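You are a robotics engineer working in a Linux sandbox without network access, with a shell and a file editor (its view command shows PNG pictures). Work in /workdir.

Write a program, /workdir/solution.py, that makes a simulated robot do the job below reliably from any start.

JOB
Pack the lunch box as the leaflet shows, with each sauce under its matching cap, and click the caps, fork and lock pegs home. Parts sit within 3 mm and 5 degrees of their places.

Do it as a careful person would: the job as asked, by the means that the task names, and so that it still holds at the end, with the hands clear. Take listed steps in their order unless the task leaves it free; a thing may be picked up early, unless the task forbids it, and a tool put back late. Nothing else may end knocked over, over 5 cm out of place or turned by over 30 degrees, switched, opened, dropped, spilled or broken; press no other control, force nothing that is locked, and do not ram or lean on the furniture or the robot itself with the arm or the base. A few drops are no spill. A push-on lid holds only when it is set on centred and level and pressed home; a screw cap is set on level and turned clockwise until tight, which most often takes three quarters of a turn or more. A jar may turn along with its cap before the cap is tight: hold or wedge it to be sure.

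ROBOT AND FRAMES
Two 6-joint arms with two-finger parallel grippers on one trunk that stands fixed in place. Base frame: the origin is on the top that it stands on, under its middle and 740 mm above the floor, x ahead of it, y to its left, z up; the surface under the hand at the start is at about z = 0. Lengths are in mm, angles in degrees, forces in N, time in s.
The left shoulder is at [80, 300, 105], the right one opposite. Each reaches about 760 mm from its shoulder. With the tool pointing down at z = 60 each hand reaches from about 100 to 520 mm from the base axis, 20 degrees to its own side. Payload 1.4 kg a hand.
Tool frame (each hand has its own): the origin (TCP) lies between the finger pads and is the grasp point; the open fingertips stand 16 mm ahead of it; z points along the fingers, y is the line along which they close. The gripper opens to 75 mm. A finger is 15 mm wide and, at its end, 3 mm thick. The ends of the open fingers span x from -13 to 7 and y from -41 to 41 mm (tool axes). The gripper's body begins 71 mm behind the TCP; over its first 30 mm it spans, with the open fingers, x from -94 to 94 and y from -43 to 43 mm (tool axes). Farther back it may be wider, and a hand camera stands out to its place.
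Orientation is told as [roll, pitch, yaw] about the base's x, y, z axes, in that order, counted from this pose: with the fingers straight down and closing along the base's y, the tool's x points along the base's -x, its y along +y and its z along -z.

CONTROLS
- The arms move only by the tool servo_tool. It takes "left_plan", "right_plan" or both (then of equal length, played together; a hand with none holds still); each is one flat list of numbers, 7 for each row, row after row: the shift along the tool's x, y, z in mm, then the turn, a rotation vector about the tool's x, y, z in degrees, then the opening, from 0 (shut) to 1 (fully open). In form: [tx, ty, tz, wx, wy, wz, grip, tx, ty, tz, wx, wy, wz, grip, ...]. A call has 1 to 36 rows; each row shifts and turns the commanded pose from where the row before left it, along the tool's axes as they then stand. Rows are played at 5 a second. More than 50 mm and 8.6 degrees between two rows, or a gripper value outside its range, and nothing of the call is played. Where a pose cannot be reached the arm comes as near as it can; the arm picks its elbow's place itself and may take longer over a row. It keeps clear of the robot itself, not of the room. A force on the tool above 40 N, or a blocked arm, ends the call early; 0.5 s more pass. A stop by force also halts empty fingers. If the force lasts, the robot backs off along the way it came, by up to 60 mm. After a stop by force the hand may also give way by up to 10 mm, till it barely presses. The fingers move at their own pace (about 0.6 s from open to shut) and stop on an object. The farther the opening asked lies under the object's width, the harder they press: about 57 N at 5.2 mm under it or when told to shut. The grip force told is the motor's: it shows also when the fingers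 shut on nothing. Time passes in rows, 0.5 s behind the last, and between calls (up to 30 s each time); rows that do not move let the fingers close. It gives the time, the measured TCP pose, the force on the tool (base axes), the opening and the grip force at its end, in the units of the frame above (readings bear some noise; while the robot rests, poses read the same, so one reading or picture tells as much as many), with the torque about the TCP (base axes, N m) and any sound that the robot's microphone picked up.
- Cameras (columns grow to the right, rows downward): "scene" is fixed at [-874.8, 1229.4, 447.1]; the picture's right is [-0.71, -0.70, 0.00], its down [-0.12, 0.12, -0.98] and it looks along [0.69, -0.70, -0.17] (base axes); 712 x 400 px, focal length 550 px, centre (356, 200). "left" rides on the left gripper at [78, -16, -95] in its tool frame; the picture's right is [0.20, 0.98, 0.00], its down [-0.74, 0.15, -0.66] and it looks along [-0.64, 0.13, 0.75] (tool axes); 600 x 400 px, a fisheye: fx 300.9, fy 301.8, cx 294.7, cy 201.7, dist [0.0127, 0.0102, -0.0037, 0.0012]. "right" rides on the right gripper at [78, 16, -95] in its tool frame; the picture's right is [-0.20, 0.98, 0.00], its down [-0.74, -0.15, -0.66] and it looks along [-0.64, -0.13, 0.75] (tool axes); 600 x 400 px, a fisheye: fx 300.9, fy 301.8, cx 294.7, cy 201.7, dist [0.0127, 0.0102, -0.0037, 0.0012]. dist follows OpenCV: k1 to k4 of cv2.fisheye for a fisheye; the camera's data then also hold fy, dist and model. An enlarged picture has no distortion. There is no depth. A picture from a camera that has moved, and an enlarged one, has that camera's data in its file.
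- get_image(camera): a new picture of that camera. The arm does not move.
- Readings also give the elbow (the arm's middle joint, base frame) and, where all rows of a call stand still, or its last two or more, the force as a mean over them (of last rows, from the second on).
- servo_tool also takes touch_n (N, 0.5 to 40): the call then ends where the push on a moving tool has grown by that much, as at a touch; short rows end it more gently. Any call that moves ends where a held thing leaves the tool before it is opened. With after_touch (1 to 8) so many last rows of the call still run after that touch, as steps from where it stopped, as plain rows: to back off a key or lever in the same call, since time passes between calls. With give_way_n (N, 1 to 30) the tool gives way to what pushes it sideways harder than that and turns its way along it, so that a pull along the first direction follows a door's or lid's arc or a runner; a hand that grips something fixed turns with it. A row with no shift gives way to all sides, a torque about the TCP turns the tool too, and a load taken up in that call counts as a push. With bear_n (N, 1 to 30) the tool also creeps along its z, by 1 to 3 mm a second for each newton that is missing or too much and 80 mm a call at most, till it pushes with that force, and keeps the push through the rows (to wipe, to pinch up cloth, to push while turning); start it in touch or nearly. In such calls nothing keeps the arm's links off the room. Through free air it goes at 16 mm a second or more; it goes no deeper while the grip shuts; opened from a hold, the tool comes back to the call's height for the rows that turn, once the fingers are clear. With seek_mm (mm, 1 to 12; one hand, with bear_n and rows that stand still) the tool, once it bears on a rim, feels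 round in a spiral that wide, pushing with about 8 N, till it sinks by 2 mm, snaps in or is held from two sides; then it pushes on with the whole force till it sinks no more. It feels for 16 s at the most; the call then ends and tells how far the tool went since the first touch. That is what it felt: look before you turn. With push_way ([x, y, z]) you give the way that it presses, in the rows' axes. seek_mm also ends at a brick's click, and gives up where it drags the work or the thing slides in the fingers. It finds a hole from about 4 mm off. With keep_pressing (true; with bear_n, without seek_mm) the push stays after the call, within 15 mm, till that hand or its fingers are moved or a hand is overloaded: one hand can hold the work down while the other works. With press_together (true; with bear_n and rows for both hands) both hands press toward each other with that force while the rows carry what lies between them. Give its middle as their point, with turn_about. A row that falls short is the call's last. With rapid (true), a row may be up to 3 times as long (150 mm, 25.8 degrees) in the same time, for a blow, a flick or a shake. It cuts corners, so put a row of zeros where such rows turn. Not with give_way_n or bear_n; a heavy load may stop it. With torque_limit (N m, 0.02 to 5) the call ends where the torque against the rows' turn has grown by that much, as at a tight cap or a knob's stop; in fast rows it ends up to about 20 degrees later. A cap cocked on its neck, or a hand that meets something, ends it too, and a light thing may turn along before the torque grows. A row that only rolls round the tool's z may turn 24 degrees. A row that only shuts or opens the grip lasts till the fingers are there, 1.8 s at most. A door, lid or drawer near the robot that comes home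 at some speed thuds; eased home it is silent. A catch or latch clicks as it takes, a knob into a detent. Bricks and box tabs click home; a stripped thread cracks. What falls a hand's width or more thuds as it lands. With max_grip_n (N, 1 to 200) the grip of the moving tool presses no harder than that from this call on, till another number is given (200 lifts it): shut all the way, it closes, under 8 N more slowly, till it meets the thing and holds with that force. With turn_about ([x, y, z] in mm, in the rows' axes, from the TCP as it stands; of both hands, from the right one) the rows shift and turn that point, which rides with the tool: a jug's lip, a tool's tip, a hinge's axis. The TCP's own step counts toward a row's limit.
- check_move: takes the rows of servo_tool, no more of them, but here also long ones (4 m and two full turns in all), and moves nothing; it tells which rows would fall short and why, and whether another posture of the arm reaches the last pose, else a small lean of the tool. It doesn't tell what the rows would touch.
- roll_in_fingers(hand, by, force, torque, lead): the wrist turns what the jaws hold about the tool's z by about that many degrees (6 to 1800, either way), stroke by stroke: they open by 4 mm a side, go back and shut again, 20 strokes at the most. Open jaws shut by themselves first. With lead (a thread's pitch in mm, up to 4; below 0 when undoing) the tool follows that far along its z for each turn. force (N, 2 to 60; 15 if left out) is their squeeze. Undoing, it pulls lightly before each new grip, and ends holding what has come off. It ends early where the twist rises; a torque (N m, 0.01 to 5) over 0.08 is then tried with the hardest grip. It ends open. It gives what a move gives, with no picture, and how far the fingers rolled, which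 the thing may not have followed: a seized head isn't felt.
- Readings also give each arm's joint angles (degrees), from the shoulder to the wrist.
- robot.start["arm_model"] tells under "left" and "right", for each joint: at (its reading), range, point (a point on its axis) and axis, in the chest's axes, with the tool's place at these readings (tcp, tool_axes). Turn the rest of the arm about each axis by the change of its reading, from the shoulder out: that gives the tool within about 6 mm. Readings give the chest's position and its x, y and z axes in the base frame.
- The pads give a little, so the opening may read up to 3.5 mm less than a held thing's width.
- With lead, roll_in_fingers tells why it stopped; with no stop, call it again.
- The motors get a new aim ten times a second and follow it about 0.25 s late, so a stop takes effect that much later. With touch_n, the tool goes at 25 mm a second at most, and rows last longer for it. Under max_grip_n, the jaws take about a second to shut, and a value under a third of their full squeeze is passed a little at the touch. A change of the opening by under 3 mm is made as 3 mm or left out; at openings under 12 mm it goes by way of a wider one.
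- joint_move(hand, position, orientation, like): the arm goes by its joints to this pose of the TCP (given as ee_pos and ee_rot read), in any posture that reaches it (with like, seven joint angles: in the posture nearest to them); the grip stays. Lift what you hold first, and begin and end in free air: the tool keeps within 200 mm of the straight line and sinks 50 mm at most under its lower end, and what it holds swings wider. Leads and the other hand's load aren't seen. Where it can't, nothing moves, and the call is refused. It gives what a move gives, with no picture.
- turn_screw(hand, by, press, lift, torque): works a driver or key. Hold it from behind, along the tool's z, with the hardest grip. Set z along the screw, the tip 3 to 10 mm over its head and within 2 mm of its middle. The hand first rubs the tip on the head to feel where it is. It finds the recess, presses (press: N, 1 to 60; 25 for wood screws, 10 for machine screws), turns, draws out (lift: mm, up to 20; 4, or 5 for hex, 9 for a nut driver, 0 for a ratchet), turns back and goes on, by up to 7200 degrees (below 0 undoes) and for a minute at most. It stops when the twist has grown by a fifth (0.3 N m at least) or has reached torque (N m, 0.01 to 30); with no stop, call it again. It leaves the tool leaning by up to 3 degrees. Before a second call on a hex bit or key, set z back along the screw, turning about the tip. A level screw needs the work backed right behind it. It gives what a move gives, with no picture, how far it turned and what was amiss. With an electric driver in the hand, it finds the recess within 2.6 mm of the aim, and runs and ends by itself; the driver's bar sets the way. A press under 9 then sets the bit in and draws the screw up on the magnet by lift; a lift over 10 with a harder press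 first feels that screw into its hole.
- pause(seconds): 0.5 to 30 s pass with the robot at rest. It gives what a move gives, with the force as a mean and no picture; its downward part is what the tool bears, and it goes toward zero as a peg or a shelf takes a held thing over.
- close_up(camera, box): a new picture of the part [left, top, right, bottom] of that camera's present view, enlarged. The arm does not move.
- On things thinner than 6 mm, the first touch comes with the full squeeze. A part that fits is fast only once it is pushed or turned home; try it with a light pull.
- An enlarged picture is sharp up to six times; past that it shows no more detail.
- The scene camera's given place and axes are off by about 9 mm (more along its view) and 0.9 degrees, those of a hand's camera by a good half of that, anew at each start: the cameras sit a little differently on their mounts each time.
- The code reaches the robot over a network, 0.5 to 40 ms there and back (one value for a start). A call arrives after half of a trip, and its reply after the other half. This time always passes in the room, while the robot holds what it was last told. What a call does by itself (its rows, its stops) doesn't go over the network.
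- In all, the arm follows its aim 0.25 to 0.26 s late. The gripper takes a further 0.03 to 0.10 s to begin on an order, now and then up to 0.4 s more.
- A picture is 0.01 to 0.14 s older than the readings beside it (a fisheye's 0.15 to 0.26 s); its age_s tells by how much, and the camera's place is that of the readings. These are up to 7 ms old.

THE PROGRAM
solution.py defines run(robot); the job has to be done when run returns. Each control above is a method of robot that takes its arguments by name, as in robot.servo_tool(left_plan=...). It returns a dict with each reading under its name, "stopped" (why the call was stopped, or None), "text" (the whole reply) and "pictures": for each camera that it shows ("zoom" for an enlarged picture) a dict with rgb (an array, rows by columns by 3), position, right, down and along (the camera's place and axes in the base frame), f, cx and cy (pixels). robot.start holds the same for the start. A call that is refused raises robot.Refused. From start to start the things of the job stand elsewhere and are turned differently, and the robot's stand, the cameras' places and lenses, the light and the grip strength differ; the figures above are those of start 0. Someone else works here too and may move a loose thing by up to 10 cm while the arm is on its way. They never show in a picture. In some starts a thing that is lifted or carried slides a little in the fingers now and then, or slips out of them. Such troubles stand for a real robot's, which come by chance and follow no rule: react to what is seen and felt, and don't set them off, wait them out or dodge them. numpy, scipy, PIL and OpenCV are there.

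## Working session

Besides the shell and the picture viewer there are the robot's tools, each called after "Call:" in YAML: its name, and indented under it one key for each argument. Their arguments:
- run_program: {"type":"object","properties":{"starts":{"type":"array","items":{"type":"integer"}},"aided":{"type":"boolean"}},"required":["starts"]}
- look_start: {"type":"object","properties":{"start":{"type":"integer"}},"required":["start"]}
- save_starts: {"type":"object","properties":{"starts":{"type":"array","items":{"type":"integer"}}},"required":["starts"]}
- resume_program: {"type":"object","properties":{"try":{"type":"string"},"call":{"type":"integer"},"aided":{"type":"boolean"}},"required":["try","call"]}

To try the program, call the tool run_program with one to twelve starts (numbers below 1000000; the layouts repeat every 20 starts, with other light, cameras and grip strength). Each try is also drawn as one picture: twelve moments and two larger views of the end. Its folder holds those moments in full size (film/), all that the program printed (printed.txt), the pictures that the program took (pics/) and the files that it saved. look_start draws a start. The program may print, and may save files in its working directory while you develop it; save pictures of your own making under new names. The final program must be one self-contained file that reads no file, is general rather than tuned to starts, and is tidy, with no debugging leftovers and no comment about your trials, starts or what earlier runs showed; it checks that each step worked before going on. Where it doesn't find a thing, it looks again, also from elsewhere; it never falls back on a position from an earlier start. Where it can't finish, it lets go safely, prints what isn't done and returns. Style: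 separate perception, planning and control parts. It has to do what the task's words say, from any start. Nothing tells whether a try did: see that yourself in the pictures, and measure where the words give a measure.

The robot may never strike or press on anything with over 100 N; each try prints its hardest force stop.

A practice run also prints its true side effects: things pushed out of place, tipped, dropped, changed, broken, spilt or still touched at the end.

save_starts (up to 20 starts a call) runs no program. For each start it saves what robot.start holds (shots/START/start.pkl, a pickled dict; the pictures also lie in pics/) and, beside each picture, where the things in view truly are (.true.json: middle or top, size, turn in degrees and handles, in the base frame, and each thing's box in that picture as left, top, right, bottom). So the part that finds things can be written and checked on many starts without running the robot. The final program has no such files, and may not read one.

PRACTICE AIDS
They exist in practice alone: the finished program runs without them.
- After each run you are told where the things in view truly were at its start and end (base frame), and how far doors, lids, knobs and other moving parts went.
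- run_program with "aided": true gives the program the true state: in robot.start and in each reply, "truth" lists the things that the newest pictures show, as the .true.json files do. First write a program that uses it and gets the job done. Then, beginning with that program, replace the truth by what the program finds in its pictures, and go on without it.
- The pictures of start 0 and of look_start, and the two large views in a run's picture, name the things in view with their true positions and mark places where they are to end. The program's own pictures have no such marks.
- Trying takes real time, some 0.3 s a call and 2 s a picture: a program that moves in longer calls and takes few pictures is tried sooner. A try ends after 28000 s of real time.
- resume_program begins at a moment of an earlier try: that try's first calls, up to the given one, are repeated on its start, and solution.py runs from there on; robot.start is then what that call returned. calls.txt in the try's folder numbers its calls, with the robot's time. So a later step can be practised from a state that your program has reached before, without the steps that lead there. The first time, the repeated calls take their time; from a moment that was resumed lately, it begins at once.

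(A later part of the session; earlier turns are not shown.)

```bash
cd /workdir; cat src/d_estimate.py
```

```text
# ======================================================================================
# Perception: where the arms and the things are
# ======================================================================================

# Doubts are standard deviations of a shift (x, y, z) and a turn (about x, y, z).
SLACK = np.array([0.5, 0.5, 0.5, 0.12, 0.12, 0.12])
PICTURE_DOUBT = np.array([0.1, 0.1, 0.1, 0.08, 0.08, 0.05])
BASE_BACKLASH = 0.12


class Belief:
    """A Kalman filter over the errors of all poses, the arms' own included."""

    def __init__(self):
        self.nodes, self.spread = [], np.zeros((0, 0))

    def enrol(self, node):
        self.nodes.append(node)
        self.spread = np.pad(self.spread, (0, 6))
        return slice(len(self.spread) - 6, len(self.spread))

    def between(self, camera, node):
        """How the errors move node as the camera sees it, and the covariance of that."""
        frame = node.pose
        rates = node.rates(frame) - camera.rates(frame)
        return rates, rates @ self.spread @ rates.T + np.diag((node.vagueness * PICTURE_DOUBT) ** 2)

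    def learn(self, camera, node, found):
        """Takes in a match of node, whatever prior it was made with."""
        inv = np.linalg.inv
        rates, prior = self.between(camera, node)
        after = inv(inv(found.spread) - inv(found.prior) + inv(prior))
        gain = self.spread @ rates.T @ inv(prior)
        change = after @ inv(found.spread) @ found.change
        goal = inverse(camera.pose) @ node.pose @ pose_of(rates @ gain @ change)
        for _ in range(3):
            for each in self.nodes:
                each.correct(gain[each.slot] @ change)
            change = six_of(inverse(node.pose) @ camera.pose @ goal)
        self.spread -= gain @ (prior - after) @ gain.T
        self.spread = (self.spread + self.spread.T) / 2


class Node:
    """An uncertain pose relative to a parent that carries it along, or to the base frame."""
    vagueness = 1.0

    def __init__(self, belief, parent, local, doubt):
        self.belief, self.slot = belief, belief.enrol(self)
        self.reset(parent, local, doubt)

    @property
    def pose(self):
        return self.parent.pose @ self.local if self.parent else self.local

    def own_rates(self, frame):
        return adjoint(inverse(frame) @ self.pose)

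    def rates(self, frame):
        """How each error of the belief moves this node, in the axes of frame."""
        rates = self.parent.rates(frame) if self.parent else np.zeros((6, len(self.belief.spread)))
        rates[:, self.slot] = self.own_rates(frame)
        return rates

    def correct(self, change):
        self.local = self.local @ pose_of(change)

    def reset(self, parent, local, doubt):
        self.parent, self.local = parent, local
        self.fade(0, doubt)

    def fade(self, share, doubt):
        """Keeps only a share of what was known of this error; the rest is new, with this doubt."""
        self.belief.spread[self.slot] *= share
        self.belief.spread[:, self.slot] *= share
        self.loosen(np.sqrt(1 - share ** 2) * np.array(doubt))

    def loosen(self, doubt, frame=None):
        """Adds doubt, given in the node's own axes or in those of frame."""
        spread = np.diag(doubt) if frame is None else adjoint(inverse(self.pose) @ frame) * doubt
        self.belief.spread[self.slot, self.slot] += spread @ spread.T

    def attach(self, parent):
        """Hands the node to another parent, where it is."""
        frame, change = self.pose, np.eye(len(self.belief.spread))
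        change[self.slot] = self.rates(frame) - (parent.rates(frame) if parent else 0)
        self.belief.spread = change @ self.belief.spread @ change.T
        self.parent, self.local = parent, inverse(parent.pose) @ frame if parent else frame


class Joints(Node):
    """An arm's joints; their errors are the offsets of their readings."""

    def __init__(self, belief, foot, side, angles):
        super().__init__(belief, foot, np.eye(4), (0.7, 1, 1, 3, 3, 4))
        self.side, self.angles, self.offsets, self.stand = side, angles, np.zeros(6), inverse(foot.local)
        self.correct(0)

    def own_rates(self, frame):
        root = inverse(frame) @ self.parent.pose @ self.stand
        return np.array([adjoint(root @ joint)[:, 3:] @ axis for joint, axis in self.axes]).T

    def correct(self, change):
        self.offsets = self.offsets + change
        tool, self.axes = chain(self.side, self.angles + self.offsets)
        self.local = self.stand @ tool


def angles_read(reply, name):
    axes = Rotation.from_euler("xyz", reply[f"{name}_ee_rot"], degrees=True).as_matrix()
    return joints_for(SIDES[name], pose(reply[f"{name}_ee_pos"], axes) @ DOWN)


class Hand:
    """Where an arm's tool and camera truly are, as far as readings and pictures tell."""

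    def __init__(self, belief, name, start):
        self.name, self.side = name, SIDES[name]
        foot = Node(belief, None, pose(shoulder(self.side) * (1, 1, 0)), (10, 7, 6, 0.5, 1, 0.1))
        self.joints = Joints(belief, foot, self.side, angles_read(start, name))
        self.flange = Node(belief, self.joints, np.eye(4), (0.3, 0.3, 2.5, 0.1, 0.1, 0.1))
        self.tool = Node(belief, self.flange, np.eye(4), SLACK)
        self.camera = Node(belief, self.tool, camera_mount(self.side), (3.5, 3.5, 6.5, 0.3, 0.3, 0.3))
        self.gains = colour_gains(start["pictures"][name])
        self.failures = []  # poses of the tool at which taking or leaving the present part went wrong
        self.read(start)

    def read(self, reply):
        angles = angles_read(reply, self.name)
        angles[0] += np.clip(self.joints.angles[0] - angles[0], -BASE_BACKLASH, BASE_BACKLASH)
        share = np.exp(-np.linalg.norm(angles - self.joints.angles) / 40)
        self.joints.angles, self.opening = angles, reply[f"{self.name}_width"]
        self.joints.correct(0)
        self.tool.local = pose_of(share * six_of(self.tool.local))
        self.tool.fade(share, SLACK)

    @property
    def shape(self):
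        return hand_shape(round(max(self.opening, 0) * 5) / 5)

    @property
    def root(self):
        """The base frame, as this arm's foot has it."""
        return self.joints.parent.pose @ self.joints.stand

    def angles_for(self, tools):
        """The readings at which the tool truly has these poses."""
        flanges = inverse(self.root) @ tools @ inverse(self.flange.local @ self.tool.local)
        return joints_for(self.side, flanges) - self.joints.offsets

    def tool_at(self, angles):
        return self.root @ chain(self.side, angles + self.joints.offsets)[0] @ self.flange.local @ self.tool.local


class Thing(Node):
    """A thing of the job. It counts as found for as long as pictures bear out its pose."""

    def __init__(self, belief, kind):
        super().__init__(belief, None, np.eye(4), np.zeros(6))
        self.kind, self.name, self.vagueness = kind, kind.name, kind.vagueness
        self.found = self.handled = False

    @property
    def held(self):
        return self.parent is not None and not isinstance(self.parent, Thing)

    @property
    def shape(self):
        return self.held and self.kind.in_hand or self.kind.shape_at(self.pose)

    @property
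    def middle(self):
        return carry(self.pose, (0, 0, self.kind.shape.height / 2))

    def lose(self):
        self.attach(None)
        self.found = False

    def reframe(self, vector):
        """Turns the axes of a thing about its middle. It looks the same that way, and carries nothing."""
        half, change = self.kind.shape.height / 2, np.eye(len(self.belief.spread))
        other = pose((0, 0, half), turn(vector)) @ pose((0, 0, -half))
        change[self.slot, self.slot] = adjoint(inverse(other))
        self.belief.spread = change @ self.belief.spread @ change.T
        self.local = self.local @ other


class World:
    """The hands and the things, kept up to date from pictures."""

    def __init__(self, start):
        self.belief = Belief()
        self.hands = {name: Hand(self.belief, name, start) for name in SIDES}
        self.things, self.holders = [], []

    def add(self, kind):
        self.things.append(Thing(self.belief, kind))
        return self.things[-1]

    def others(self, *left_out):
        return [thing for thing in self.things if thing.found and thing not in left_out]

    def obstacles(self, *left_out):
        """What takes up room, as (shape, pose)."""
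        return [(thing.shape, thing.pose) for thing in self.others(*left_out) if not thing.held] + self.holders

    def occupied(self, places, left_out):
        """Whether each place lies well inside one of the other things."""
        depths = [solid.distance(carry(inverse(thing.pose), places))
                  for thing in self.others(left_out) for solid in thing.shape.bulk]
        return np.min(depths + [np.zeros(len(places))], axis=0) < -4

    def floor(self, places):
        """The height of what lies under each place: a tray, the box's floor or the table."""
        height = np.zeros(len(places))
        for vessel in self.others():
            if vessel.kind in (TRAY, BOX):
                inside = vessel.shape.looks[0].distance(carry(inverse(vessel.pose), level(places[:, :2], 7))) < 0
                height[inside] = 4
        return height

    def hand_shapes(self, camera):
        return [(hand.shape, inverse(camera.pose) @ hand.tool.pose) for hand in self.hands.values()]

    def thing_shapes(self, camera, left_out):
        return [(thing.shape, inverse(camera.pose) @ thing.pose) for thing in self.others(left_out)]

    def shot(self, hand, view, thing):
        return Shot(view, hand.camera.pose, self.hand_shapes(hand.camera), self.thing_shapes(hand.camera, thing))

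    def sight(self, hand, view, thing):
        others = self.hand_shapes(hand.camera) + self.thing_shapes(hand.camera, thing)
        prior = self.belief.between(hand.camera, thing)[1]
        return match(view, thing.shape, inverse(hand.camera.pose) @ thing.pose, prior, others, shade=thing.found)

    def see_fingers(self, hand, view):
        """Learns how the camera sits on the hand from the outline of the fingers."""
        prior = self.belief.between(hand.camera, hand.tool)[1]
        found = match(view, hand.shape, inverse(hand.camera.local), prior)
        if found.support > 0.5:
            self.belief.learn(hand.camera, hand.tool, found)

    def see(self, hand, view, thing, shaken=None, repeated=False):
        """Updates a thing that is about where it is expected, or, if that fits better, off by the doubt shaken.

        A repeated view of the same kind tells nothing new unless the thing has moved.
        """
        before = self.belief.spread.copy()
        found = self.sight(hand, view, thing)
        if shaken is not None:
            thing.loosen(*shaken)
            again = self.sight(hand, view, thing)
            if again.beats(found):
                found, repeated = again, False
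            else:
                self.belief.spread = before
        if found.good() and not repeated:
            self.belief.learn(hand.camera, thing, found)
        return found

    def search(self, hand, view, thing, middle, radius, lowest=0):
        """Looks for an upright thing within radius of middle: on the table, or on a tray if lowest is above it."""
        known = thing.parent, thing.local, thing.found, self.belief.spread.copy()
        step = np.clip(thing.shape.radius / 16, 2.5, 10)
        places = grid(middle, radius, step)
        before, thing.found = thing.pose, False
        places = level(places, self.floor(places))
        free = ~self.occupied(places + (0, 0, thing.kind.shape.height / 2), thing)
        places = places[free & (places[:, 2] >= lowest)] + (0, 0, 0.75 * thing.kind.rest)
        rise, tilt, turns = 0.2 + 0.4 * thing.kind.rest, 12 / thing.shape.radius, bool(thing.kind.period)
        tried = []
        for _, frame in likely_poses(self.shot(hand, view, thing), thing.kind, places, step):
            turned = yaw_of(before) - yaw_of(frame)
            frame = frame @ flat_pose(0, 0, 0, turned - wrap(turned, thing.kind.period) if turns else turned)
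            thing.reset(None, frame, (step, step, rise, tilt, tilt, 6 * turns))
            found = self.sight(hand, view, thing)
            whole = found.sure() and found.weakest > 0.55 and found.length > 2 * thing.shape.radius
            if whole and not self.occupied(thing.middle[None] + frame[:3, :3] @ found.change[:3], thing)[0]:
                tried.append((found, frame))
        thing.parent, thing.local, thing.found, self.belief.spread = known
        if tried:
            found, frame = max(tried, key=lambda entry: entry[0].support + entry[0].weakest - 0.008 * entry[0].surprise)
            thing.reset(None, frame, (200, 200, rise, tilt, tilt, 60 * turns))
            self.belief.learn(hand.camera, thing, found)
            thing.found = True
        return bool(tried)

    def locate(self, thing, shots, middle, radius, ruled_out=()):
        """The best fit to these pictures of a thing that may lie anyhow, on anything, or None."""
        kind, step = thing.kind, np.clip(thing.kind.shape.radius / 9, 3, 6)
        places = grid(middle, radius, step)
        top = np.zeros(len(places))
        for shape, frame in self.obstacles(thing):
            near = outside(shape, frame, places) < kind.shape.radius
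            top[near] = np.maximum(top[near], extent(shape.corners, frame)[1])
        places = np.concatenate([level(places[top >= height - 12], height) for height in (2, 18, 36, 54, 72)])
        guessed = [(*guess, shots[first:] + shots[:first])
                   for roll, pitch in kind.lies for first, shot in enumerate(shots[:2])
                   for guess in likely_poses(shot, kind, places, step, turn((0, pitch, 0)) @ turn((roll, 0, 0)), 3)]
        taken = [other.middle for other in [*self.others(thing), *ruled_out] if other.kind is kind]
        fits, favour = [], 4 * kind.shape.radius ** 0.5 * len(shots)  # for lying square, and again for lying low
        for _, frame, in_turn in sorted(guessed, key=lambda guess: -guess[0])[:8 + 4 * len(shots)]:
            fits.append(Fit(kind, frame, (4, 4, 9, 12, 12, 8), in_turn))
            if np.abs(frame[2, :3]).max() > 0.99:
                fits.append(Fit(kind, frame, (4, 4, 9, 1, 1, 8), in_turn, favour))
        fits = [fit for fit in fits if fit.sightings and not self.occupied(fit.middle[None], thing)[0]
                and all(np.linalg.norm(fit.middle - place) > 15 for place in taken)]
        for fit in sorted(fits, key=lambda fit: -fit.merit)[:3]:
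            gap = extent(kind.shape.corners, fit.frame)[0] - self.floor(fit.middle[None])[0]
            if abs(gap) < 10:
                square = np.abs(fit.frame[2, :3]).max() > 0.997
                doubt = (3, 3, 0.4, 1, 1, 3) if square else (3, 3, 1.5, 4, 4, 3)
                fits.append(Fit(kind, lifted(fit.frame, -gap), doubt, fit.shots, favour * (2 if square else 0.5)))
        return max(fits, key=lambda fit: (len(fit.sightings) > 0, fit.merit), default=None)

    def adopt(self, hand, thing, fit):
        """Takes a fit to the hand's last pictures for the thing's pose."""
        kind, before = thing.kind, thing.pose
        thing.reset(hand.camera, inverse(hand.camera.pose) @ fit.frame, np.zeros(6))
        self.belief.spread[thing.slot, thing.slot] = fit.spread
        thing.attach(None)
        thing.found, on_edge = True, tilt_of(fit.frame) > 60
        if kind.hollow and (fit.frame[:3, 2] @ before[:3, 2] < 0 if on_edge else fit.shows_rim()):
            thing.reframe((180, 0, 0))
        if kind in DIVIDERS and on_edge and fit.relief(4.7, 20.7) > fit.relief(30, 46):
            thing.reframe((180, 0, 0))  # the handle is at the other edge
        if not kind.period:  # a round thing gets a level y axis
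            thing.reframe((0, 0, np.degrees(np.arctan2(thing.pose[2, 1], thing.pose[2, 0]))))
        if kind is WRAP:  # it is nearly round, and rolls back onto its flat side once it is turned a little
            roll = np.degrees(np.arctan2(thing.pose[2, 1], thing.pose[2, 2]))
            thing.reframe((np.clip(roll, -20, 20) - roll, 0, 0))

    def read_marks(self, hand, view, box):
        """The colours that mark the three rings, or None. Turns the box's frame so that they lie at -y."""
        camera = inverse(box.pose) @ hand.camera.pose
        hidden = view.covered(self.hand_shapes(hand.camera))
        for way in BOTH:
            spots = level(way * np.array(POT_RINGS), 4.5)
            pixels = view.pixels(carry(inverse(camera), spots))
            blocked = np.min([solid.entry(camera[:3, 3], spots) for solid in box.shape.bulk], axis=0) < 1
            if (view.shows(pixels) & ~sample(hidden, pixels) & ~blocked).all():
                rgb = sample(view.rgb, pixels)
                colours = min(itertools.permutations(POTS), key=lambda order: sum(map(unlikeness, rgb, order)))
                if all(unlikeness(pixel, colour) < unlikeness(pixel, "teal") for pixel, colour in zip(rgb, colours)):
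                    box.reframe((0, 0, 90 - 90 * way))
                    return colours
        return None
```

```bash
cd /workdir; cat src/c_vision.py
```

```text
# ======================================================================================
# Perception: pictures
# ======================================================================================

GAMMA = 1.8
# Each colour as log(red / green) and log(blue / green), and what its brightness counts for.
COLOURS = {
    "teal": (-0.85, 0.0, 0.0), "blue": (-0.7, 0.4, 0.0), "green": (-0.25, -0.8, 0.0),
    "red": (1.1, -0.05, 0.0), "orange": (0.6, -0.6, 0.0), "yellow": (0.2, -1.25, 0.0),
    "pink": (0.6, 0.25, 0.0), "grey": (0.0, 0.05, 0.0), "cream": (0.04, -0.13, 0.25),
    "mauve": (0.33, 0.0, 0.0), "tan": (0.12, -0.42, 0.0), "milky": (-0.01, -0.08, 0.0),
    "white": (0.0, -0.05, 0.7), "glare": (0.0, -0.05, 0.7), "dark": (0.0, 0.0, -0.7), "hole": (None, None, -0.7),
}
ANY_COLOUR = ("metal", "clear", "rim")
VEILED = {"mauve": "red", "tan": "yellow", "milky": "milky"}  # sauces seen through a pot's wall, and as they are
FAINT = ("clear", "rim", "glare")  # outlines that often do not show
SHOT_DOUBT = (1.6, 1.6, 0.5, 0.3, 0.3, 0.4)  # how far pictures from different places disagree


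def unlikeness(rgb, colour):
    """How far each pixel is from the named colour. Only differences of it count for white and dark."""
    r, g, b = np.moveaxis(np.log(rgb + 12.0), -1, 0)
    red, blue, light = COLOURS[colour]
    hue = 0 if red is None else np.hypot(r - g - red, b - g - blue)
    return hue - light * (g - (5.3 if light > 0 else 4.0))


def ends_colour(colour, inner, outer, shade=False):
    """From 0 to 1, how surely the colour ends between two pixels.

    Metal and clear plastic take on any colour; with shade, pale things may be darker than what is behind them.
    """
    if colour in ANY_COLOUR:
        return 0.7 * ramp(np.abs(np.log((inner + 12) / (outer + 12))).max(-1), 0.03, 0.2)
    if colour in VEILED:
        alike = ramp(-np.minimum(unlikeness(inner, colour), 0.5 * unlikeness(inner, VEILED[colour]) + 0.1), -0.3, -0.18)
        return alike * ends_colour("clear", inner, outer) / 0.7
    if shade and colour in ("white", "cream", "glare"):
        neutral = ramp(-unlikeness(inner, "grey"), -0.6, -0.35)
        return np.maximum(ends_colour(colour, inner, outer), 0.8 * neutral * ends_colour("clear", inner, outer))
    inner, outer = unlikeness(inner, colour), unlikeness(outer, colour)
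    return ramp(outer - inner, 0.03, 0.22) * ramp(-inner, -1.15, -0.6)


def colour_gains(picture):
    """Gains that take out a hand camera's colour cast, judged by the dark grey gripper."""
    pixels = picture["rgb"][300:395, 100:500].reshape(-1, 3).astype(float)
    brightness = pixels.sum(1)
    low, high = np.percentile(brightness, (10, 45))
    tint = pixels[(brightness >= low) & (brightness <= high)].mean(0)
    return (tint[1] / tint) ** 0.7


class View:
    """A picture with its lens, its colours balanced by the given gains."""

    def __init__(self, picture, gains=(1, 1, 1)):
        light = cv2.GaussianBlur(picture["rgb"].astype(np.float32) ** GAMMA, (0, 0), 0.7)
        self.rgb = np.minimum(light ** (1 / GAMMA) * np.float32(gains), 255 * min(gains))
        self.focal = np.array([picture["f"], picture.get("fy", picture["f"])])
        self.centre = np.array([picture["cx"], picture["cy"]]) - 0.5
        self.bend = np.r_[picture["dist"][::-1], 1] if picture.get("model") == "fisheye" else None

    def pixels(self, points):
        """Where points in the camera's axes appear."""
        side, ahead = points[..., :2], points[..., 2]
        if self.bend is None:
            return self.centre + self.focal * side / np.maximum(ahead, 1e-3)[..., None]
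        off = np.linalg.norm(side, axis=-1) + 1e-9
        angle = np.arctan2(off, ahead)
        bent = angle * np.polyval(self.bend, np.minimum(angle, 1.5) ** 2)
        return self.centre + self.focal * side * (bent / off)[..., None]

    def shows(self, pixels, margin=4):
        size = np.array(self.rgb.shape[1::-1])
        inside = ((pixels >= margin) & (pixels <= size - 1 - margin)).all(-1)
        if self.bend is not None:
            inside &= np.linalg.norm(pixels - self.centre, axis=-1) < 322 - margin
        return inside

    def colours(self, pixels):
        pixels = pixels.astype(np.float32)
        return cv2.remap(self.rgb, pixels[..., 0], pixels[..., 1], cv2.INTER_LINEAR, borderMode=cv2.BORDER_REPLICATE)

    def covered(self, shapes, colour=None):
        """A mask of the pixels that the given (shape, frame) take up, or only their parts of one colour."""
        mask = np.zeros(self.rgb.shape[:2], np.uint8)
        for shape, frame in shapes:
            for solid in shape.bulk if colour is None else [s for s in shape.looks if s.colour == colour]:
                points = carry(frame, solid.outline(inverse(frame)[:3, 3], 0.01)[0])
                points = points[points[:, 2] > 0.2 * np.linalg.norm(points, axis=1)]
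                if len(points) > 2:
                    cv2.fillConvexPoly(mask, cv2.convexHull(self.pixels(points).round().astype(np.int32)), 1)
        return cv2.dilate(mask, np.ones((5, 5), np.uint8)) > 0

    def borders(self, pixels, normals, colour, reach, shade, count=4):
        """For each pixel, the clearest places along its normal where the colour ends, and their worth."""
        steps = np.arange(-reach - 3, reach + 3.1, 0.5)
        line = pixels[:, None] + steps[None, :, None] * normals[:, None]
        beside = 1.2 * (normals[:, ::-1] * (1, -1))[:, None]
        rgb = (self.colours(line - beside) + self.colours(line) + self.colours(line + beside)) / 3
        light = rgb ** GAMMA
        change = light[:, 7:-5] - light[:, 5:-7]
        grey = change.mean(-1)
        slope = np.sqrt(grey ** 2 + 3 * ((change - grey[..., None]) ** 2).mean(-1))
        contrast = slope / (GAMMA * ((light[:, :-12] + light[:, 12:]).mean(-1) / 2 + 1) ** (1 - 1 / GAMMA))
        inner, outer = (rgb[:, :-12] + rgb[:, 2:-10]) / 2, (rgb[:, 12:] + rgb[:, 10:-2]) / 2
        worth = ends_colour(colour, inner, outer, shade) * ramp(contrast, 1.0, 5)
        worth[:, 1:-1] *= (slope[:, 1:-1] >= slope[:, :-2]) & (slope[:, 1:-1] > slope[:, 2:])
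        worth[:, [0, -1]] = 0
        best = np.argsort(-worth * contrast ** 0.3, axis=1)[:, :count].clip(1, slope.shape[1] - 2)
        row = np.arange(len(best))[:, None]
        before, at, after = slope[row, best - 1], slope[row, best], slope[row, best + 1]
        fine = (0.25 * (after - before) / np.maximum(2 * at - before - after, 1e-6)).clip(-0.25, 0.25)
        contrast = contrast[row, best]
        worth = worth[row, best] * (contrast / (contrast.max(1, keepdims=True) + 1e-6)) ** 0.5
        return steps[6:-6][best] + fine, worth * (np.diff(best, axis=1, prepend=-1) != 0)


class Contour:
    """The visible outline of a shape at frame (camera axes); others lists (shape, frame) that may hide it."""

    def __init__(self, view, shape, frame, others=(), spacing=4.0, clipped=True):
        eye, drawn = inverse(frame)[:3, 3], shape.looks
        found = [solid.outline(eye, spacing / view.focal[0]) for solid in drawn]
        points, out = np.concatenate([f[0] for f in found]), np.concatenate([f[1] for f in found])
        owners = np.repeat(np.arange(len(drawn)), [len(f[0]) for f in found])
        keep = view.shows(view.pixels(carry(frame, points))) | (not clipped)
        points, out, owners = points[keep], out[keep], owners[keep]
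        colours = np.array([solid.colour for solid in drawn])[owners]
        distance = np.linalg.norm(points - eye, axis=1)
        pixel = out * (distance / view.focal[0])[:, None]
        keep = np.ones(len(points), bool)
        for one, other in itertools.permutations(shape.overlap, 2):
            keep &= (owners != one) | np.isfinite(drawn[other].entry(eye, points))
        for index, (other, there) in enumerate([(shape, frame), *others]):
            change = inverse(there) @ frame
            origin = carry(change, eye)
            outer = carry(change, points + pixel * (3.5 if index else 2.5))
            inner = carry(change, points - pixel * (3.5 if index else 0.5))
            for solid in other.bulk:
                alike = (colours == solid.colour) & (index == 0 or solid.colour != "clear")
                behind = solid.entry(origin, outer)
                keep &= ~(alike & np.isfinite(behind))
                if index or solid.colour != "clear":
                    keep &= alike & (index == 0) | (np.minimum(behind, solid.entry(origin, inner)) > 1 - 4.0 / distance)
        self.points, self.colours, self.owners = points[keep], colours[keep], owners[keep]
        self.scale = view.focal[0] / distance[keep]
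        self.pixels = view.pixels(carry(frame, self.points))
        along = view.pixels(carry(frame, self.points + 1e-3 * np.cross(out[keep], self.points - eye))) - self.pixels
        across = view.pixels(carry(frame, self.points + 0.1 * out[keep])) - self.pixels
        normals = along[:, ::-1] * (1, -1) / (np.linalg.norm(along, axis=1)[:, None] + 1e-12)
        self.normals = normals * np.sign((across * normals).sum(1))[:, None]

    def borders(self, view, reach, shade=True):
        offsets, worth = np.zeros((2, len(self.points), 4))
        for colour in set(self.colours):
            mine = self.colours == colour
            offsets[mine], worth[mine] = view.borders(self.pixels[mine], self.normals[mine], colour, reach, shade)
        return offsets, worth


@dataclass
class Match:
    """A correction of a thing's pose (in its own axes), and how well the outline bears it out."""
    change: np.ndarray
    prior: np.ndarray  # the covariance of the pose before
    spread: np.ndarray  # and after
    support: float = 0.0  # the share of the visible outline that was found
    length: float = 0.0  # its length
    weakest: float = 0.0  # that share among the parts that fix its place along x, or else along y
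    in_view: float = 0.0  # the length of the visible outline
    surprise: float = 0.0  # the correction's square, measured by the prior

    def good(self):
        return self.support > 0.55 and self.length > 15 and self.surprise < 40

    def sure(self):
        return self.good() and self.support > 0.72 and self.surprise < 20

    def evidence(self, prior):
        """The log-likelihood of what was seen, had the pose's covariance been prior."""
        inv = np.linalg.inv
        information, pull = inv(self.spread) - inv(self.prior), inv(self.spread) @ self.change
        narrowing = np.linalg.slogdet(np.eye(6) + prior @ information)[1]
        return 0.5 * (pull @ inv(information + inv(prior)) @ pull - narrowing)

    def beats(self, other):
        """Whether this match, made with more doubt than the other, explains the picture clearly better."""
        likelier = self.good() and self.evidence(self.prior) > self.evidence(other.prior) + 2.5
        return self.good() and self.support > other.support + (-0.02 if likelier else 0.1)


def guesses(rates, offsets, worth, spread, noise, count=120):
    """Pose corrections that each agree with a few borders drawn by chance."""
    dice = np.random.default_rng(len(rates))
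    changes, spreads = np.zeros((count, len(spread))), np.tile(spread, (count, 1, 1))
    chance = worth.max(1) + 1e-6
    for _ in range(14):
        point = dice.choice(len(rates), count, p=chance / chance.sum())
        pull = np.einsum("hij,hj->hi", spreads, rates[point])
        variance = (pull * rates[point]).sum(1) + (2 * noise[point]) ** 2
        miss = offsets[point] - (rates[point] * changes).sum(1)[:, None]
        odds = np.c_[worth[point] * np.exp(-0.5 * miss ** 2 / variance[:, None]), np.full(count, 0.05)]
        drawn = (odds.cumsum(1) < dice.random(count)[:, None] * odds.sum(1)[:, None]).sum(1)
        gain = pull * ((drawn < miss.shape[1]) / variance)[:, None]
        changes += gain * miss[np.arange(count), np.minimum(drawn, miss.shape[1] - 1)][:, None]
        spreads -= gain[:, :, None] * pull[:, None, :]
    return changes


def refine(changes, rates, offsets, worth, stiffness, noise, weight, widths):
    """Draws each correction toward the borders near it; gives them with their merits and information."""
    for width in widths:
        miss = offsets - (changes @ rates.T)[:, :, None]
        near = worth * np.exp(-0.5 * (miss / (width * noise[:, None])) ** 2)
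        share = near / (near.sum(2, keepdims=True) + 0.15) * (weight / noise ** 2)[:, None]
        information = np.einsum("hn,ni,nj->hij", share.sum(2), rates, rates, optimize=True) + stiffness
        changes = np.linalg.solve(information, ((share * offsets).sum(2) @ rates)[..., None])[..., 0]
    merit = 2 * weight * np.log1p(near.max(2) / 0.15).sum(1) - 0.5 * ((changes @ stiffness) * changes).sum(1)
    return changes, merit, information


def match(view, shape, frame, spread, others=(), shade=True):
    """Fits a thing's outline to the picture, starting from frame with the covariance spread."""
    prior = block_diag(spread, 1.0)
    stiffness, change = np.linalg.inv(prior), np.zeros(7)
    for widest in (45, 10, 4, 2.5):
        contour = Contour(view, shape, frame @ pose_of(change), others)
        if len(contour.points) < 8:
            return Match(np.zeros(6), spread, spread)
        rates = slopes(lambda step: (view.pixels(carry(frame @ pose_of(change[:6] + step), contour.points))
                                     * contour.normals).sum(1), 6)
        blurred = np.isin(contour.colours, ("clear", "rim"))
        rates = np.c_[rates, np.hypot(0.25, 0.1 * contour.scale) * (1 + blurred)]  # how much fatter it may look
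        noise = np.hypot(0.3, 0.12 * contour.scale)
        doubt = np.sqrt(((rates @ prior) * rates).sum(1)).max()
        reach = np.ceil(np.clip(3 * doubt + 2, 2.5, widest))
        offsets, worth = contour.borders(view, reach, shade)
        offsets += (rates[:, :6] @ change[:6])[:, None]
        weight = min(0.5, 40 / len(rates))
        changes = change[None]
        if reach > 4:
            changes = np.r_[changes, guesses(rates, offsets, worth, prior, noise)]
            changes, merit, _ = refine(changes, rates, offsets, worth, stiffness, noise, weight, (4,))
            changes = changes[np.argsort(-merit)[:12]]
        changes, merit, information = refine(changes, rates, offsets, worth, stiffness, noise, weight, (3, 2, 1.5, 1.5))
        change = changes[merit.argmax()]
    found = ((np.abs(offsets - (rates @ change)[:, None]) < 2.5 * noise[:, None]) & (worth > 0.15)).any(1)
    needed = np.where(np.isin(contour.colours, FAINT), 0.25, 1.0)
    sideways, lengths = needed[:, None] * (rates[:, :2] / contour.scale[:, None]) ** 2, 4 * needed / contour.scale
    return Match(change[:6], spread, np.linalg.inv(information[merit.argmax()])[:6, :6],
                 support=found @ needed / needed.sum(), length=found @ lengths, in_view=lengths.sum(),
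                 weakest=(found @ sideways / (sideways.sum(0) + 1)).min(), surprise=change @ stiffness @ change)


def sample(layer, pixels):
    columns, rows = np.moveaxis(pixels.round().astype(int), -1, 0)
    return layer[rows.clip(0, layer.shape[0] - 1), columns.clip(0, layer.shape[1] - 1)]


@dataclass
class Shot:
    """A picture, its camera's pose, and the hands and the other things as (shape, pose in the camera's axes)."""
    view: View
    camera: np.ndarray
    hands: list
    known: list


def resting(shape, axes):
    """The pose with these axes at which the shape's mark is over the origin and its lowest point level with it."""
    frame = pose(axes=axes) @ pose((0, 0, -(shape.mark or (0, 0))[1]))
    return lifted(frame, -extent(shape.corners, frame)[0])


def likely_poses(shot, kind, places, step, axes=np.eye(3), count=5):
    """The poses on a grid of places, at any yaw of these axes, at which the picture shows most of the kind's outline.

    What the hands hide is left out, and so is colour that the known things account for. Gives (score, pose) pairs.
    """
    view, to_camera, shape = shot.view, inverse(shot.camera), kind.shape_at(axes)
    hidden, rest = view.covered(shot.hands), resting(shape, axes)
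    taken = {solid.colour: view.covered(shot.known, solid.colour) for solid in shape.looks}
    if shape.mark:
        colour, height = shape.mark
        alike = (unlikeness(view.rgb, colour) < (0.3 if colour in VEILED else 0.75)) & ~view.covered(shot.known, colour)
        pixels = view.pixels(carry(to_camera, places + carry(rest, (0, 0, height))))
        alike = cv2.dilate(alike.astype(np.uint8), np.ones((3, 3), np.uint8)) > 0
        places = places[view.shows(pixels) & sample(alike, pixels)]

    def scores_of(contour, frame, shifts, which):
        pixels = view.pixels(carry(frame, contour.points[which]) + (shifts @ shot.camera[:3, :3])[:, None])
        across = (contour.normals * np.maximum(0.8 * step * contour.scale, 2)[:, None])[which]
        visible, worth = view.shows(pixels) & ~sample(hidden, pixels), np.zeros(pixels.shape[:2])
        for colour in set(contour.colours[which]):
            mine = contour.colours[which] == colour
            inner, outer = pixels[:, mine] - across[mine], pixels[:, mine] + across[mine]
            ends = ends_colour(colour, sample(view.rgb, inner), sample(view.rgb, outer))
            worth[:, mine] = ends * ~sample(taken[colour], inner)
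        needed = np.where(np.isin(contour.colours[which], FAINT), 0.25, 1.0)
        return (worth * visible) @ needed / (0.75 * visible @ needed + 0.25 * needed.sum())

    period = kind.period if abs(axes[2, 2]) > 0.99 else 360
    turn_step = min(20, np.degrees(1.6 * step / shape.radius))
    tiles = np.unique(places[:, :2] // (30 * step), axis=0, return_inverse=True)[1].ravel()
    scored = []
    for tile, yaw in itertools.product(set(tiles), np.linspace(0, period, int(period / turn_step) + 1, endpoint=False)):
        spots = places[tiles == tile]
        middle = spots.mean(0)
        frame = to_camera @ flat_pose(*middle, yaw) @ rest
        contour = Contour(view, shape, frame, spacing=max(3, shape.radius / 10), clipped=False)
        few = np.nonzero(~np.isin(contour.colours, FAINT))[0]
        if len(few) < 8:
            continue
        spots = spots[np.argsort(-scores_of(contour, frame, spots - middle, few[::len(few) // 16 + 1]))[:60]]
        scores = scores_of(contour, frame, spots - middle, slice(None))
        scored += [(scores[i], spots[i], yaw) for i in np.argsort(-scores)[:10] if scores[i] > 0.25]
    best = []
    for score, spot, yaw in sorted(scored, key=lambda entry: -entry[0]):
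        new = (np.linalg.norm(spot - other) > 3 * step or abs(wrap(yaw - turned, period or 360)) > 3 * turn_step
               for _, other, turned in best)
        if len(best) < count and all(new):
            best.append((score, spot, yaw))
    return [(score, flat_pose(*spot, yaw) @ rest) for score, spot, yaw in best]


class Fit:
    """A pose fitted to several shots in turn, from a guess with a doubt (in level axes about the thing's middle)."""

    def __init__(self, kind, frame, doubt, shots, favour=0.0):
        self.kind, self.frame, self.shots, self.merit, self.sightings = kind, frame, shots, favour, []
        shape, root = kind.shape_at(frame), adjoint(inverse(frame) @ pose(self.middle))
        self.spread, between = (root * doubt) @ (root * doubt).T, (root * SHOT_DOUBT) @ (root * SHOT_DOUBT).T
        for shot in shots:
            expected = inverse(shot.camera) @ self.frame
            found = match(shot.view, shape, expected, self.spread + between, shot.hands + shot.known)
            self.merit += 3 * found.length - 2 * found.in_view - found.surprise
            if found.good():
                self.frame, self.spread = self.frame @ pose_of(found.change), found.spread
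                self.sightings.append((shot, self.frame))
            elif not self.sightings:
                break
        self.spread = self.spread + between

    @property
    def middle(self):
        return carry(self.frame, (0, 0, self.kind.shape.height / 2))

    def brightness(self, points):
        """For each sighting, the log brightness at rows of points of the thing; nan where they are hidden."""
        for shot, frame in self.sightings:
            seen = carry(inverse(shot.camera) @ frame, points.reshape(-1, 3))
            pixels = shot.view.pixels(seen)
            clear = shot.view.shows(pixels)
            for other, there in shot.hands + shot.known:
                for solid in other.bulk:
                    clear &= solid.entry(inverse(there)[:3, 3], carry(inverse(there), seen)) > 0.97
            light = np.log(shot.view.colours(pixels[None])[0].max(-1) + 12)
            yield np.where(clear, light, np.nan).reshape(points.shape[:2])

    def shows_rim(self):
        """Whether the upper face of a round thing is darker inside than at its edge, as a hollow is."""
        shape, angles = self.kind.shape, np.linspace(0, 2 * np.pi, 36, endpoint=False)
        ring = np.c_[np.cos(angles), np.sin(angles)]
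        rings = np.array([level(ring * (shape.radius - inset), shape.height) for inset in np.arange(0, 5.1, 0.5)])
        steps = np.concatenate([light[1:4].max(0) - light[5:9].min(0) for light in self.brightness(rings)])
        return np.isfinite(steps).any() and np.nanmedian(steps) > 0.04

    def relief(self, low, high):
        """How uneven the middle of a plate's upper face looks, between two heights of the plate."""
        x, z = np.meshgrid(np.arange(-22, 22.1), np.arange(low, high + 0.1))
        points = np.stack([x, np.full(x.shape, 3 * np.sign(self.frame[2, 1])), z], -1)
        bends = np.concatenate([np.diff(light[::2, ::2], 2, axis).ravel()
                                for light in self.brightness(points) for axis in (0, 1)])
        return np.nanmean(np.abs(bends)) if np.isfinite(bends).any() else 0
```

```bash
cd /workdir; cat dev/record.py dev/ice.py dev/res.sh dev/sc.py; ls dev
```

```text
# ---- development recorder ----
import pickle, traceback, time
LOG = []; WALL = {}; T0 = time.time()
class Recorder:
    def __init__(self, robot):
        self._r = robot; self.start = robot.start; self.Refused = robot.Refused; self.n = 0
        self._log('start', {}, robot.start)
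    def _log(self, name, kw, r):
        s = dict(r); s['pictures'] = {c: {k: v for k, v in p.items() if k != 'rgb'} for c, p in (r.get('pictures') or {}).items()}
        LOG.append((name, kw, s))
    def __getattr__(self, name):
        def call(**kw):
            t0 = time.time(); r = getattr(self._r, name)(**kw); WALL[name] = WALL.get(name, 0) + time.time() - t0; self._log(name, kw, r); return r
        return call
NOTES = []
def note(*a, **k): NOTES.append((len(LOG) - 1, a, k))
_sight = World.sight
def sight(self, hand, view, thing):
    m = _sight(self, hand, view, thing); cam = inverse(hand.camera.pose)
    note('sight', thing.kind.name, hand=hand.name, frame=cam @ thing.pose, change=m.change, prior=m.prior, spread=m.spread, support=m.support, length=m.length, surprise=m.surprise,
         found=thing.found, held=thing.held, gains=hand.gains, camera=hand.camera.pose,
         hands=[(h.opening, cam @ h.tool.pose) for h in self.hands.values()], others=[(t.kind.name, cam @ t.pose) for t in self.others(thing)])
    return m
World.sight = sight
_shot = World.shot
def shot(self, hand, view, thing):
    cam = inverse(hand.camera.pose)
    note('shot', thing.kind.name, hand=hand.name, camera=hand.camera.pose, gains=hand.gains,
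         hands=[(h.opening, cam @ h.tool.pose) for h in self.hands.values()], others=[(t.kind.name, cam @ t.pose) for t in self.others(thing)])
    return _shot(self, hand, view, thing)
World.shot = shot
_send = Arm.send
def send(self, aims, rest):
    ok = _send(self, aims, rest)
    note('send', self.name, aim=self.aim.copy(), q=self.hand.joints.angles.copy(), sag=self.sag.copy(), pose=self.pose, ok=ok); return ok
Arm.send = send
VERBOSE = globals().get('VERBOSE', 1)
SEEN = {}
_see = World.see
def see(self, hand, view, thing, *a):
    SEEN[thing.name] = m = _see(self, hand, view, thing, *a); return m
World.see = see
TRACE = []
def say(text, level=1):
    TRACE.append(text)
    if VERBOSE >= level: print(text, end='')
def after(cls, name, text, level=1):
    f = getattr(cls, name)
    def g(self, *a, **k):
        r = f(self, *a, **k)
        say(text(self, r, *a, **k), level)
        return r
    setattr(cls, name, g)
def _n(v, d=1): return '[' + ' '.join(f'{x:.{d}f}' for x in np.ravel(v)) + ']'
def _s(t): m = SEEN.get(t.name); return f'{m.support:.2f}/{m.length:.0f}' if m else '-'
def _at(): return f'@{len(LOG) - 1}'
def _extra(arm): return arm.reply.get('heard') or ''
def _truth(name, place):
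    key = {'lock peg': 'peg'}.get(name, name.replace(' cap', ' pot cap'))
    for _, _, r in LOG[::-1][:3]:
        ts = [t for t in r.get('truth') or [] if key in t['name'] and ('cap' in key) == ('cap' in t['name'])]
        if ts:
            t = min(ts, key=lambda t: np.linalg.norm(t['centre'] - place)); return f" true {_n(t['centre'], 0)} {t.get('tilt')}"
    return ''
def _lean(tool): return f"yaw {yaw_of(tool @ DOWN):.0f} lean {np.degrees(np.arcsin(-tool[2, 0])):.0f} roll {np.degrees(np.arcsin(tool[2, 1])):.0f}"
after(Handler, 'take', lambda s, r, step: f"{step.part.name}{_at()} {s.arm.name} {_s(step.part)} {_lean(s.arm.pose)} w {s.arm.hand.opening} F {s.arm.reply[s.arm.name + '_finger_force']}"
      + (f" -> {_n(step.spot[:3, 3], 0)} tilt {tilt_of(step.spot):.0f} {_lean(step.spot @ step.grasp.holds[0])}" if step.spot is not None else '') + '\n')
after(Handler, 'watch', lambda s, r, step, **k: f"  see{_at()} {_s(step.part)} {_s(s.box)} {_s(step.host)} chg {_n(SEEN[step.part.name].change)} off {_n(step.offset())}\n", 2)
after(Handler, 'lower', lambda s, r, step, rise: f"  down{_at()} {_n(step.offset())} F {s.arm.reply[s.arm.name + '_force']} {_extra(s.arm)}\n" if rise < step.guide else '')
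after(Arm, 'press', lambda s, r, force, *a: f"  press{_at()} {-force[2]:.0f} z {s.pose[2, 3]:.1f} F {s.reply[s.name + '_force']} {_extra(s)}\n")
after(Handler, 'inspect', lambda s, r, step: f"  set{_at()} {step.part.name} {r} {_s(step.part)} {_n(step.error())} {'CLICK' * step.clicked}\n")
after(Handler, 'drag', lambda s, r, *a: f"drag {s.arm.name} -> {_n(s.box.pose[:2, 3])} {yaw_of(s.box.pose):.0f}\n")
def _located(s, fit, thing, shots, *a):
    note('fit', thing.kind.name, frame=fit and fit.frame)
    return f"  locate{_at()} {len(shots)} " + (f"m {fit.merit:.0f} n {len(fit.sightings)} {_n(carry(fit.frame, (0, 0, thing.kind.shape.height / 2)), 0)} {tilt_of(fit.frame):.0f}\n" if fit else 'none\n')
after(World, 'locate', _located)
after(Scout, 'find', lambda s, r, thing: f"found {thing.name}{_at()} {_n(thing.middle, 0)} {tilt_of(thing.pose):.0f}{_truth(thing.name, thing.middle)}\n", 0)
after(Packer, 'prepare', lambda s, r: f"missing {[t.name for t in s.world.things if not t.found]} box {_n(s.box.pose[:2, 3])} {yaw_of(s.box.pose):.0f}{_at()}\n", 0)
_recover = Arm.recover
def recover(self, trouble):
    TRACE.append(f'TROUBLE{_at()} {trouble}\n'); print(_at(), end=' '); return _recover(self, trouble)
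Arm.recover = recover
RESUME = globals().get('RESUME')
_KINDS = {k.name: k for k in [TRAY, BOX, CLOSED_BOX, ICE_PACK, WRAP, LONG_DIVIDER, SHORT_DIVIDER, *POTS.values(), *CAPS.values(), SHAKER, LID, FORK, PEG]}
class _Save(pickle.Pickler):
    def persistent_id(self, o):
        if isinstance(o, type) and globals().get(o.__name__) is o and o.__module__ == Packer.__module__: return ('class', o.__name__)
        if isinstance(o, Kind): return ('kind', o.name)
        if isinstance(o, Shape): return ('holder', [k.name for k in _KINDS.values() if k.holder is o][0])
        if isinstance(o, Recorder): return ('robot', '')
        if isinstance(o, dict) and 'pictures' in o: return ('reply', '')
def _load(path, robot):
    class Load(pickle.Unpickler):
        def persistent_load(self, p):
            return {'class': lambda n: globals()[n], 'kind': lambda n: _KINDS[n], 'holder': lambda n: _KINDS[n].holder, 'robot': lambda n: robot, 'reply': lambda n: robot.start}[p[0]](p[1])
    return Load(open(path, 'rb')).load()
_advance = Packer.advance
def advance(self, step):
    say(f'[{self.steps.index(step)}{_at()}] ')
    _Save(open(f'ck{len(LOG) - 1 + globals().get("BASE", 0)}.pkl', 'wb')).dump(self)
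    return _advance(self, step)
Packer.advance = advance
def _resume(robot):
    packer = _load(RESUME, robot)
    colours = [c for s in packer.steps for c in POTS if s.kind is POTS[c]]
    for old, new in zip(packer.steps, leaflet_steps(colours)):
        old.__dict__.update({k: v for k, v in new.__dict__.items() if k not in ('part', 'host', 'goal', 'grasp', 'spot', 'clicked', 'misses')})
    for t in packer.world.hands.values(): t.__dict__.setdefault('failures', [])
    try: packer.work()
    except Stuck as e: print('STUCK', e); packer.finish()
_run = run
def run(robot):
    try: (_resume if RESUME else _run)(Recorder(robot))
    except Exception: print(traceback.format_exc()[-500:])
    finally: TRACE.append(f'wall {time.time() - T0:.0f} cpu {time.process_time():.0f} { {k: round(v) for k, v in WALL.items()} }\n'); pickle.dump((LOG, NOTES), open('log.pkl', 'wb')); open('trace.txt', 'w').write(''.join(TRACE))
np.set_printoptions(suppress=True, linewidth=200)
"""ice.py name runs: estimates of a part in the box's frame at each sighting after its first grasp, beside the truth"""
from v import *
import re
name=sys.argv[1];idx={'ice pack':0,'wrap':1}[name];seat=leaflet_steps(list(POTS))[idx].seat
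for a in sys.argv[2:]:
  for d in sorted(glob.glob(f'/workdir/runs/{a}*')):
    if not os.path.exists(d+'/trace.txt'): continue
    R=Run(d.split('/')[-1]);out=[];box=None
    for i in sorted(R.S):
        ks=[k for n,k in R.S[i] if n==name and k['found'] and not k['held']]
        tr=R.L[i][2].get('truth') or []
        if not ks or not [1 for n,T in ks[0]['others'] if n=='lunch box']: continue
        bx=[T for n,T in ks[0]['others'] if n=='lunch box'][0]
        if np.linalg.norm((inverse(bx)@ks[0]['frame'])[:3,3]-seat[:3,3])>15: continue
        s=''
        for k in ks:
            e=inverse(seat)@inverse(bx)@k['frame']@pose_of(k['change'])
            if e[0,0]<0: e=e@flat_pose(0,0,0,180)
            v=six_of(e);s+=f" ({v[0]:.1f} {v[1]:.1f} {v[2]:.1f}|{v[3]:.1f} {v[4]:.1f}) {k['support']:.2f}"
        t=[t for t in tr if name in t['name']]
        print(d.split('/')[-1][4:],i,s,'true',t and (t[0]['centre'][2],t[0].get('tilt')))
#!/bin/bash
# res.sh RUN CALL "settings" [post]
cd /workdir; d=$(ls -d runs/$1*); ls $d/ck$2.pkl || exit
printf "VERBOSE=0\nRESUME='/workdir/$d/ck$2.pkl';BASE=$2\n$3\n" > dev/r.py; ./build.sh dev/r.py $4; date
"""sc.py run...: last true pose of each part in the box's frame (dx dy dz yaw tilt)"""
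import sys,glob,pickle,numpy as np
SEAT={'ice pack':(0,42,12,0),'wrap':(0,42,36,0),'long div':(0,5,30,0),'short div':(53,-34.5,30,90),'pot':(None,-36,26,None),'cap':(None,-36,46,None),'shaker':(75,-36,29,None),'lid':(0,0,76,0),'fork':(7.7,-42,81,0),'peg':(0,None,71,None)}
def w(a,p): return (a+p/2)%p-p/2
def score(d):
    L,N=pickle.load(open(d+'/log.pkl','rb'));last={};box=None
    for i,(n,k,r) in enumerate(L):
        tr=r.get('truth') or []
        box=([t for t in tr if t['name']=='lunch box'] or [box])[0]
        if not box: continue
        a=np.radians(box['yaw']);Rm=np.array([[np.cos(a),np.sin(a)],[-np.sin(a),np.cos(a)]])
        for t in tr:
            key=[s for s in SEAT if s in t['name']]
            if not key: continue
            p=np.r_[Rm@(np.array(t['centre'][:2])-box['centre'][:2]),t['centre'][2]];key=key[-1];nm=t['name']
            if key=='peg':
                if abs(p[0])>30 or abs(p[1])>110: continue
                nm+='+' if p[1]>0 else '-'
            x,y,z,yaw=SEAT[key]
            if x is None: x=min((-68,-22,24),key=lambda v:abs(v-p[0]))
            if y is None: y=88*np.sign(p[1])
            last[nm]=(p-(x,y,z),0 if yaw is None else w(t['yaw']-box['yaw']-yaw,360 if key in('lid','fork') else 180),t.get('tilt'),x)
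    out=[]
    for nm,(e,yaw,tilt,x) in last.items():
        bad=np.linalg.norm(e)>2.9 or abs(yaw)>4 or (tilt or 0)>4
        s=nm.replace('lunch ','').replace('rolled lettuce ','').replace(' pot cap','C').replace(' pot','').replace(' divider','').replace('mini ','').replace('lock ','').replace('box ','').replace(' pack','')
        out.append(f"{'!!' if bad else ''}{s}({e[0]:.0f},{e[1]:.0f},{e[2]:.0f}|{yaw:.0f},{tilt})")
    return ' '.join(out).replace('-0,','0,').replace('-0|','0|')
if __name__=='__main__':
    for a in sys.argv[1:]:
        for d in sorted(glob.glob(f'/workdir/runs/{a}*')): print(d.split('/')[-1],score(d))
al2.py
all.py
base.py
bias.py
bias2.py
c1.py
c2.py
c3.py
c4.py
c5.py
col.py
core.py
cv.py
d1.py
d2.py
d3.py
d4.py
dsc.py
dsc2.py
e.py
e1.py
ed.py
et.py
f1.py
fd.pkl
fits.py
g1.py
g2.py
g3.py
g4.py
g5.py
g6.py
g7.py
g7b.py
geo.py
h.py
hb.py
hs.py
hv.py
hv2.py
ice.py
js.py
k1.py
k10.py
k2.pkl
k2.py
k3.py
k4.py
k5.py
k6.py
k7.py
k8.py
k9.py
kin0.py
lens.py
lib.py
loc.py
loc2.py
loc3.py
mont.py
p1.py
p2.py
p3.py
p4.py
pk.py
pl.py
pr2.py
pr3.py
pr4.py
pr5.py
pr6.py
pr7.py
r.py
record.py
rel.py
res.sh
rib.py
s1.py
s2.py
s3.py
s4.py
sc.py
shots.py
show.py
sl.py
t1.py
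t2.py
top.py
tr.py
tru.py
tt.py
v.py
wv.py
wv2.py
x1.py
x_drop.py
x_hand.py
x_probe.py
x_probe2.py
x_slip.py
x_stiff.py
z.py
z0.py
```

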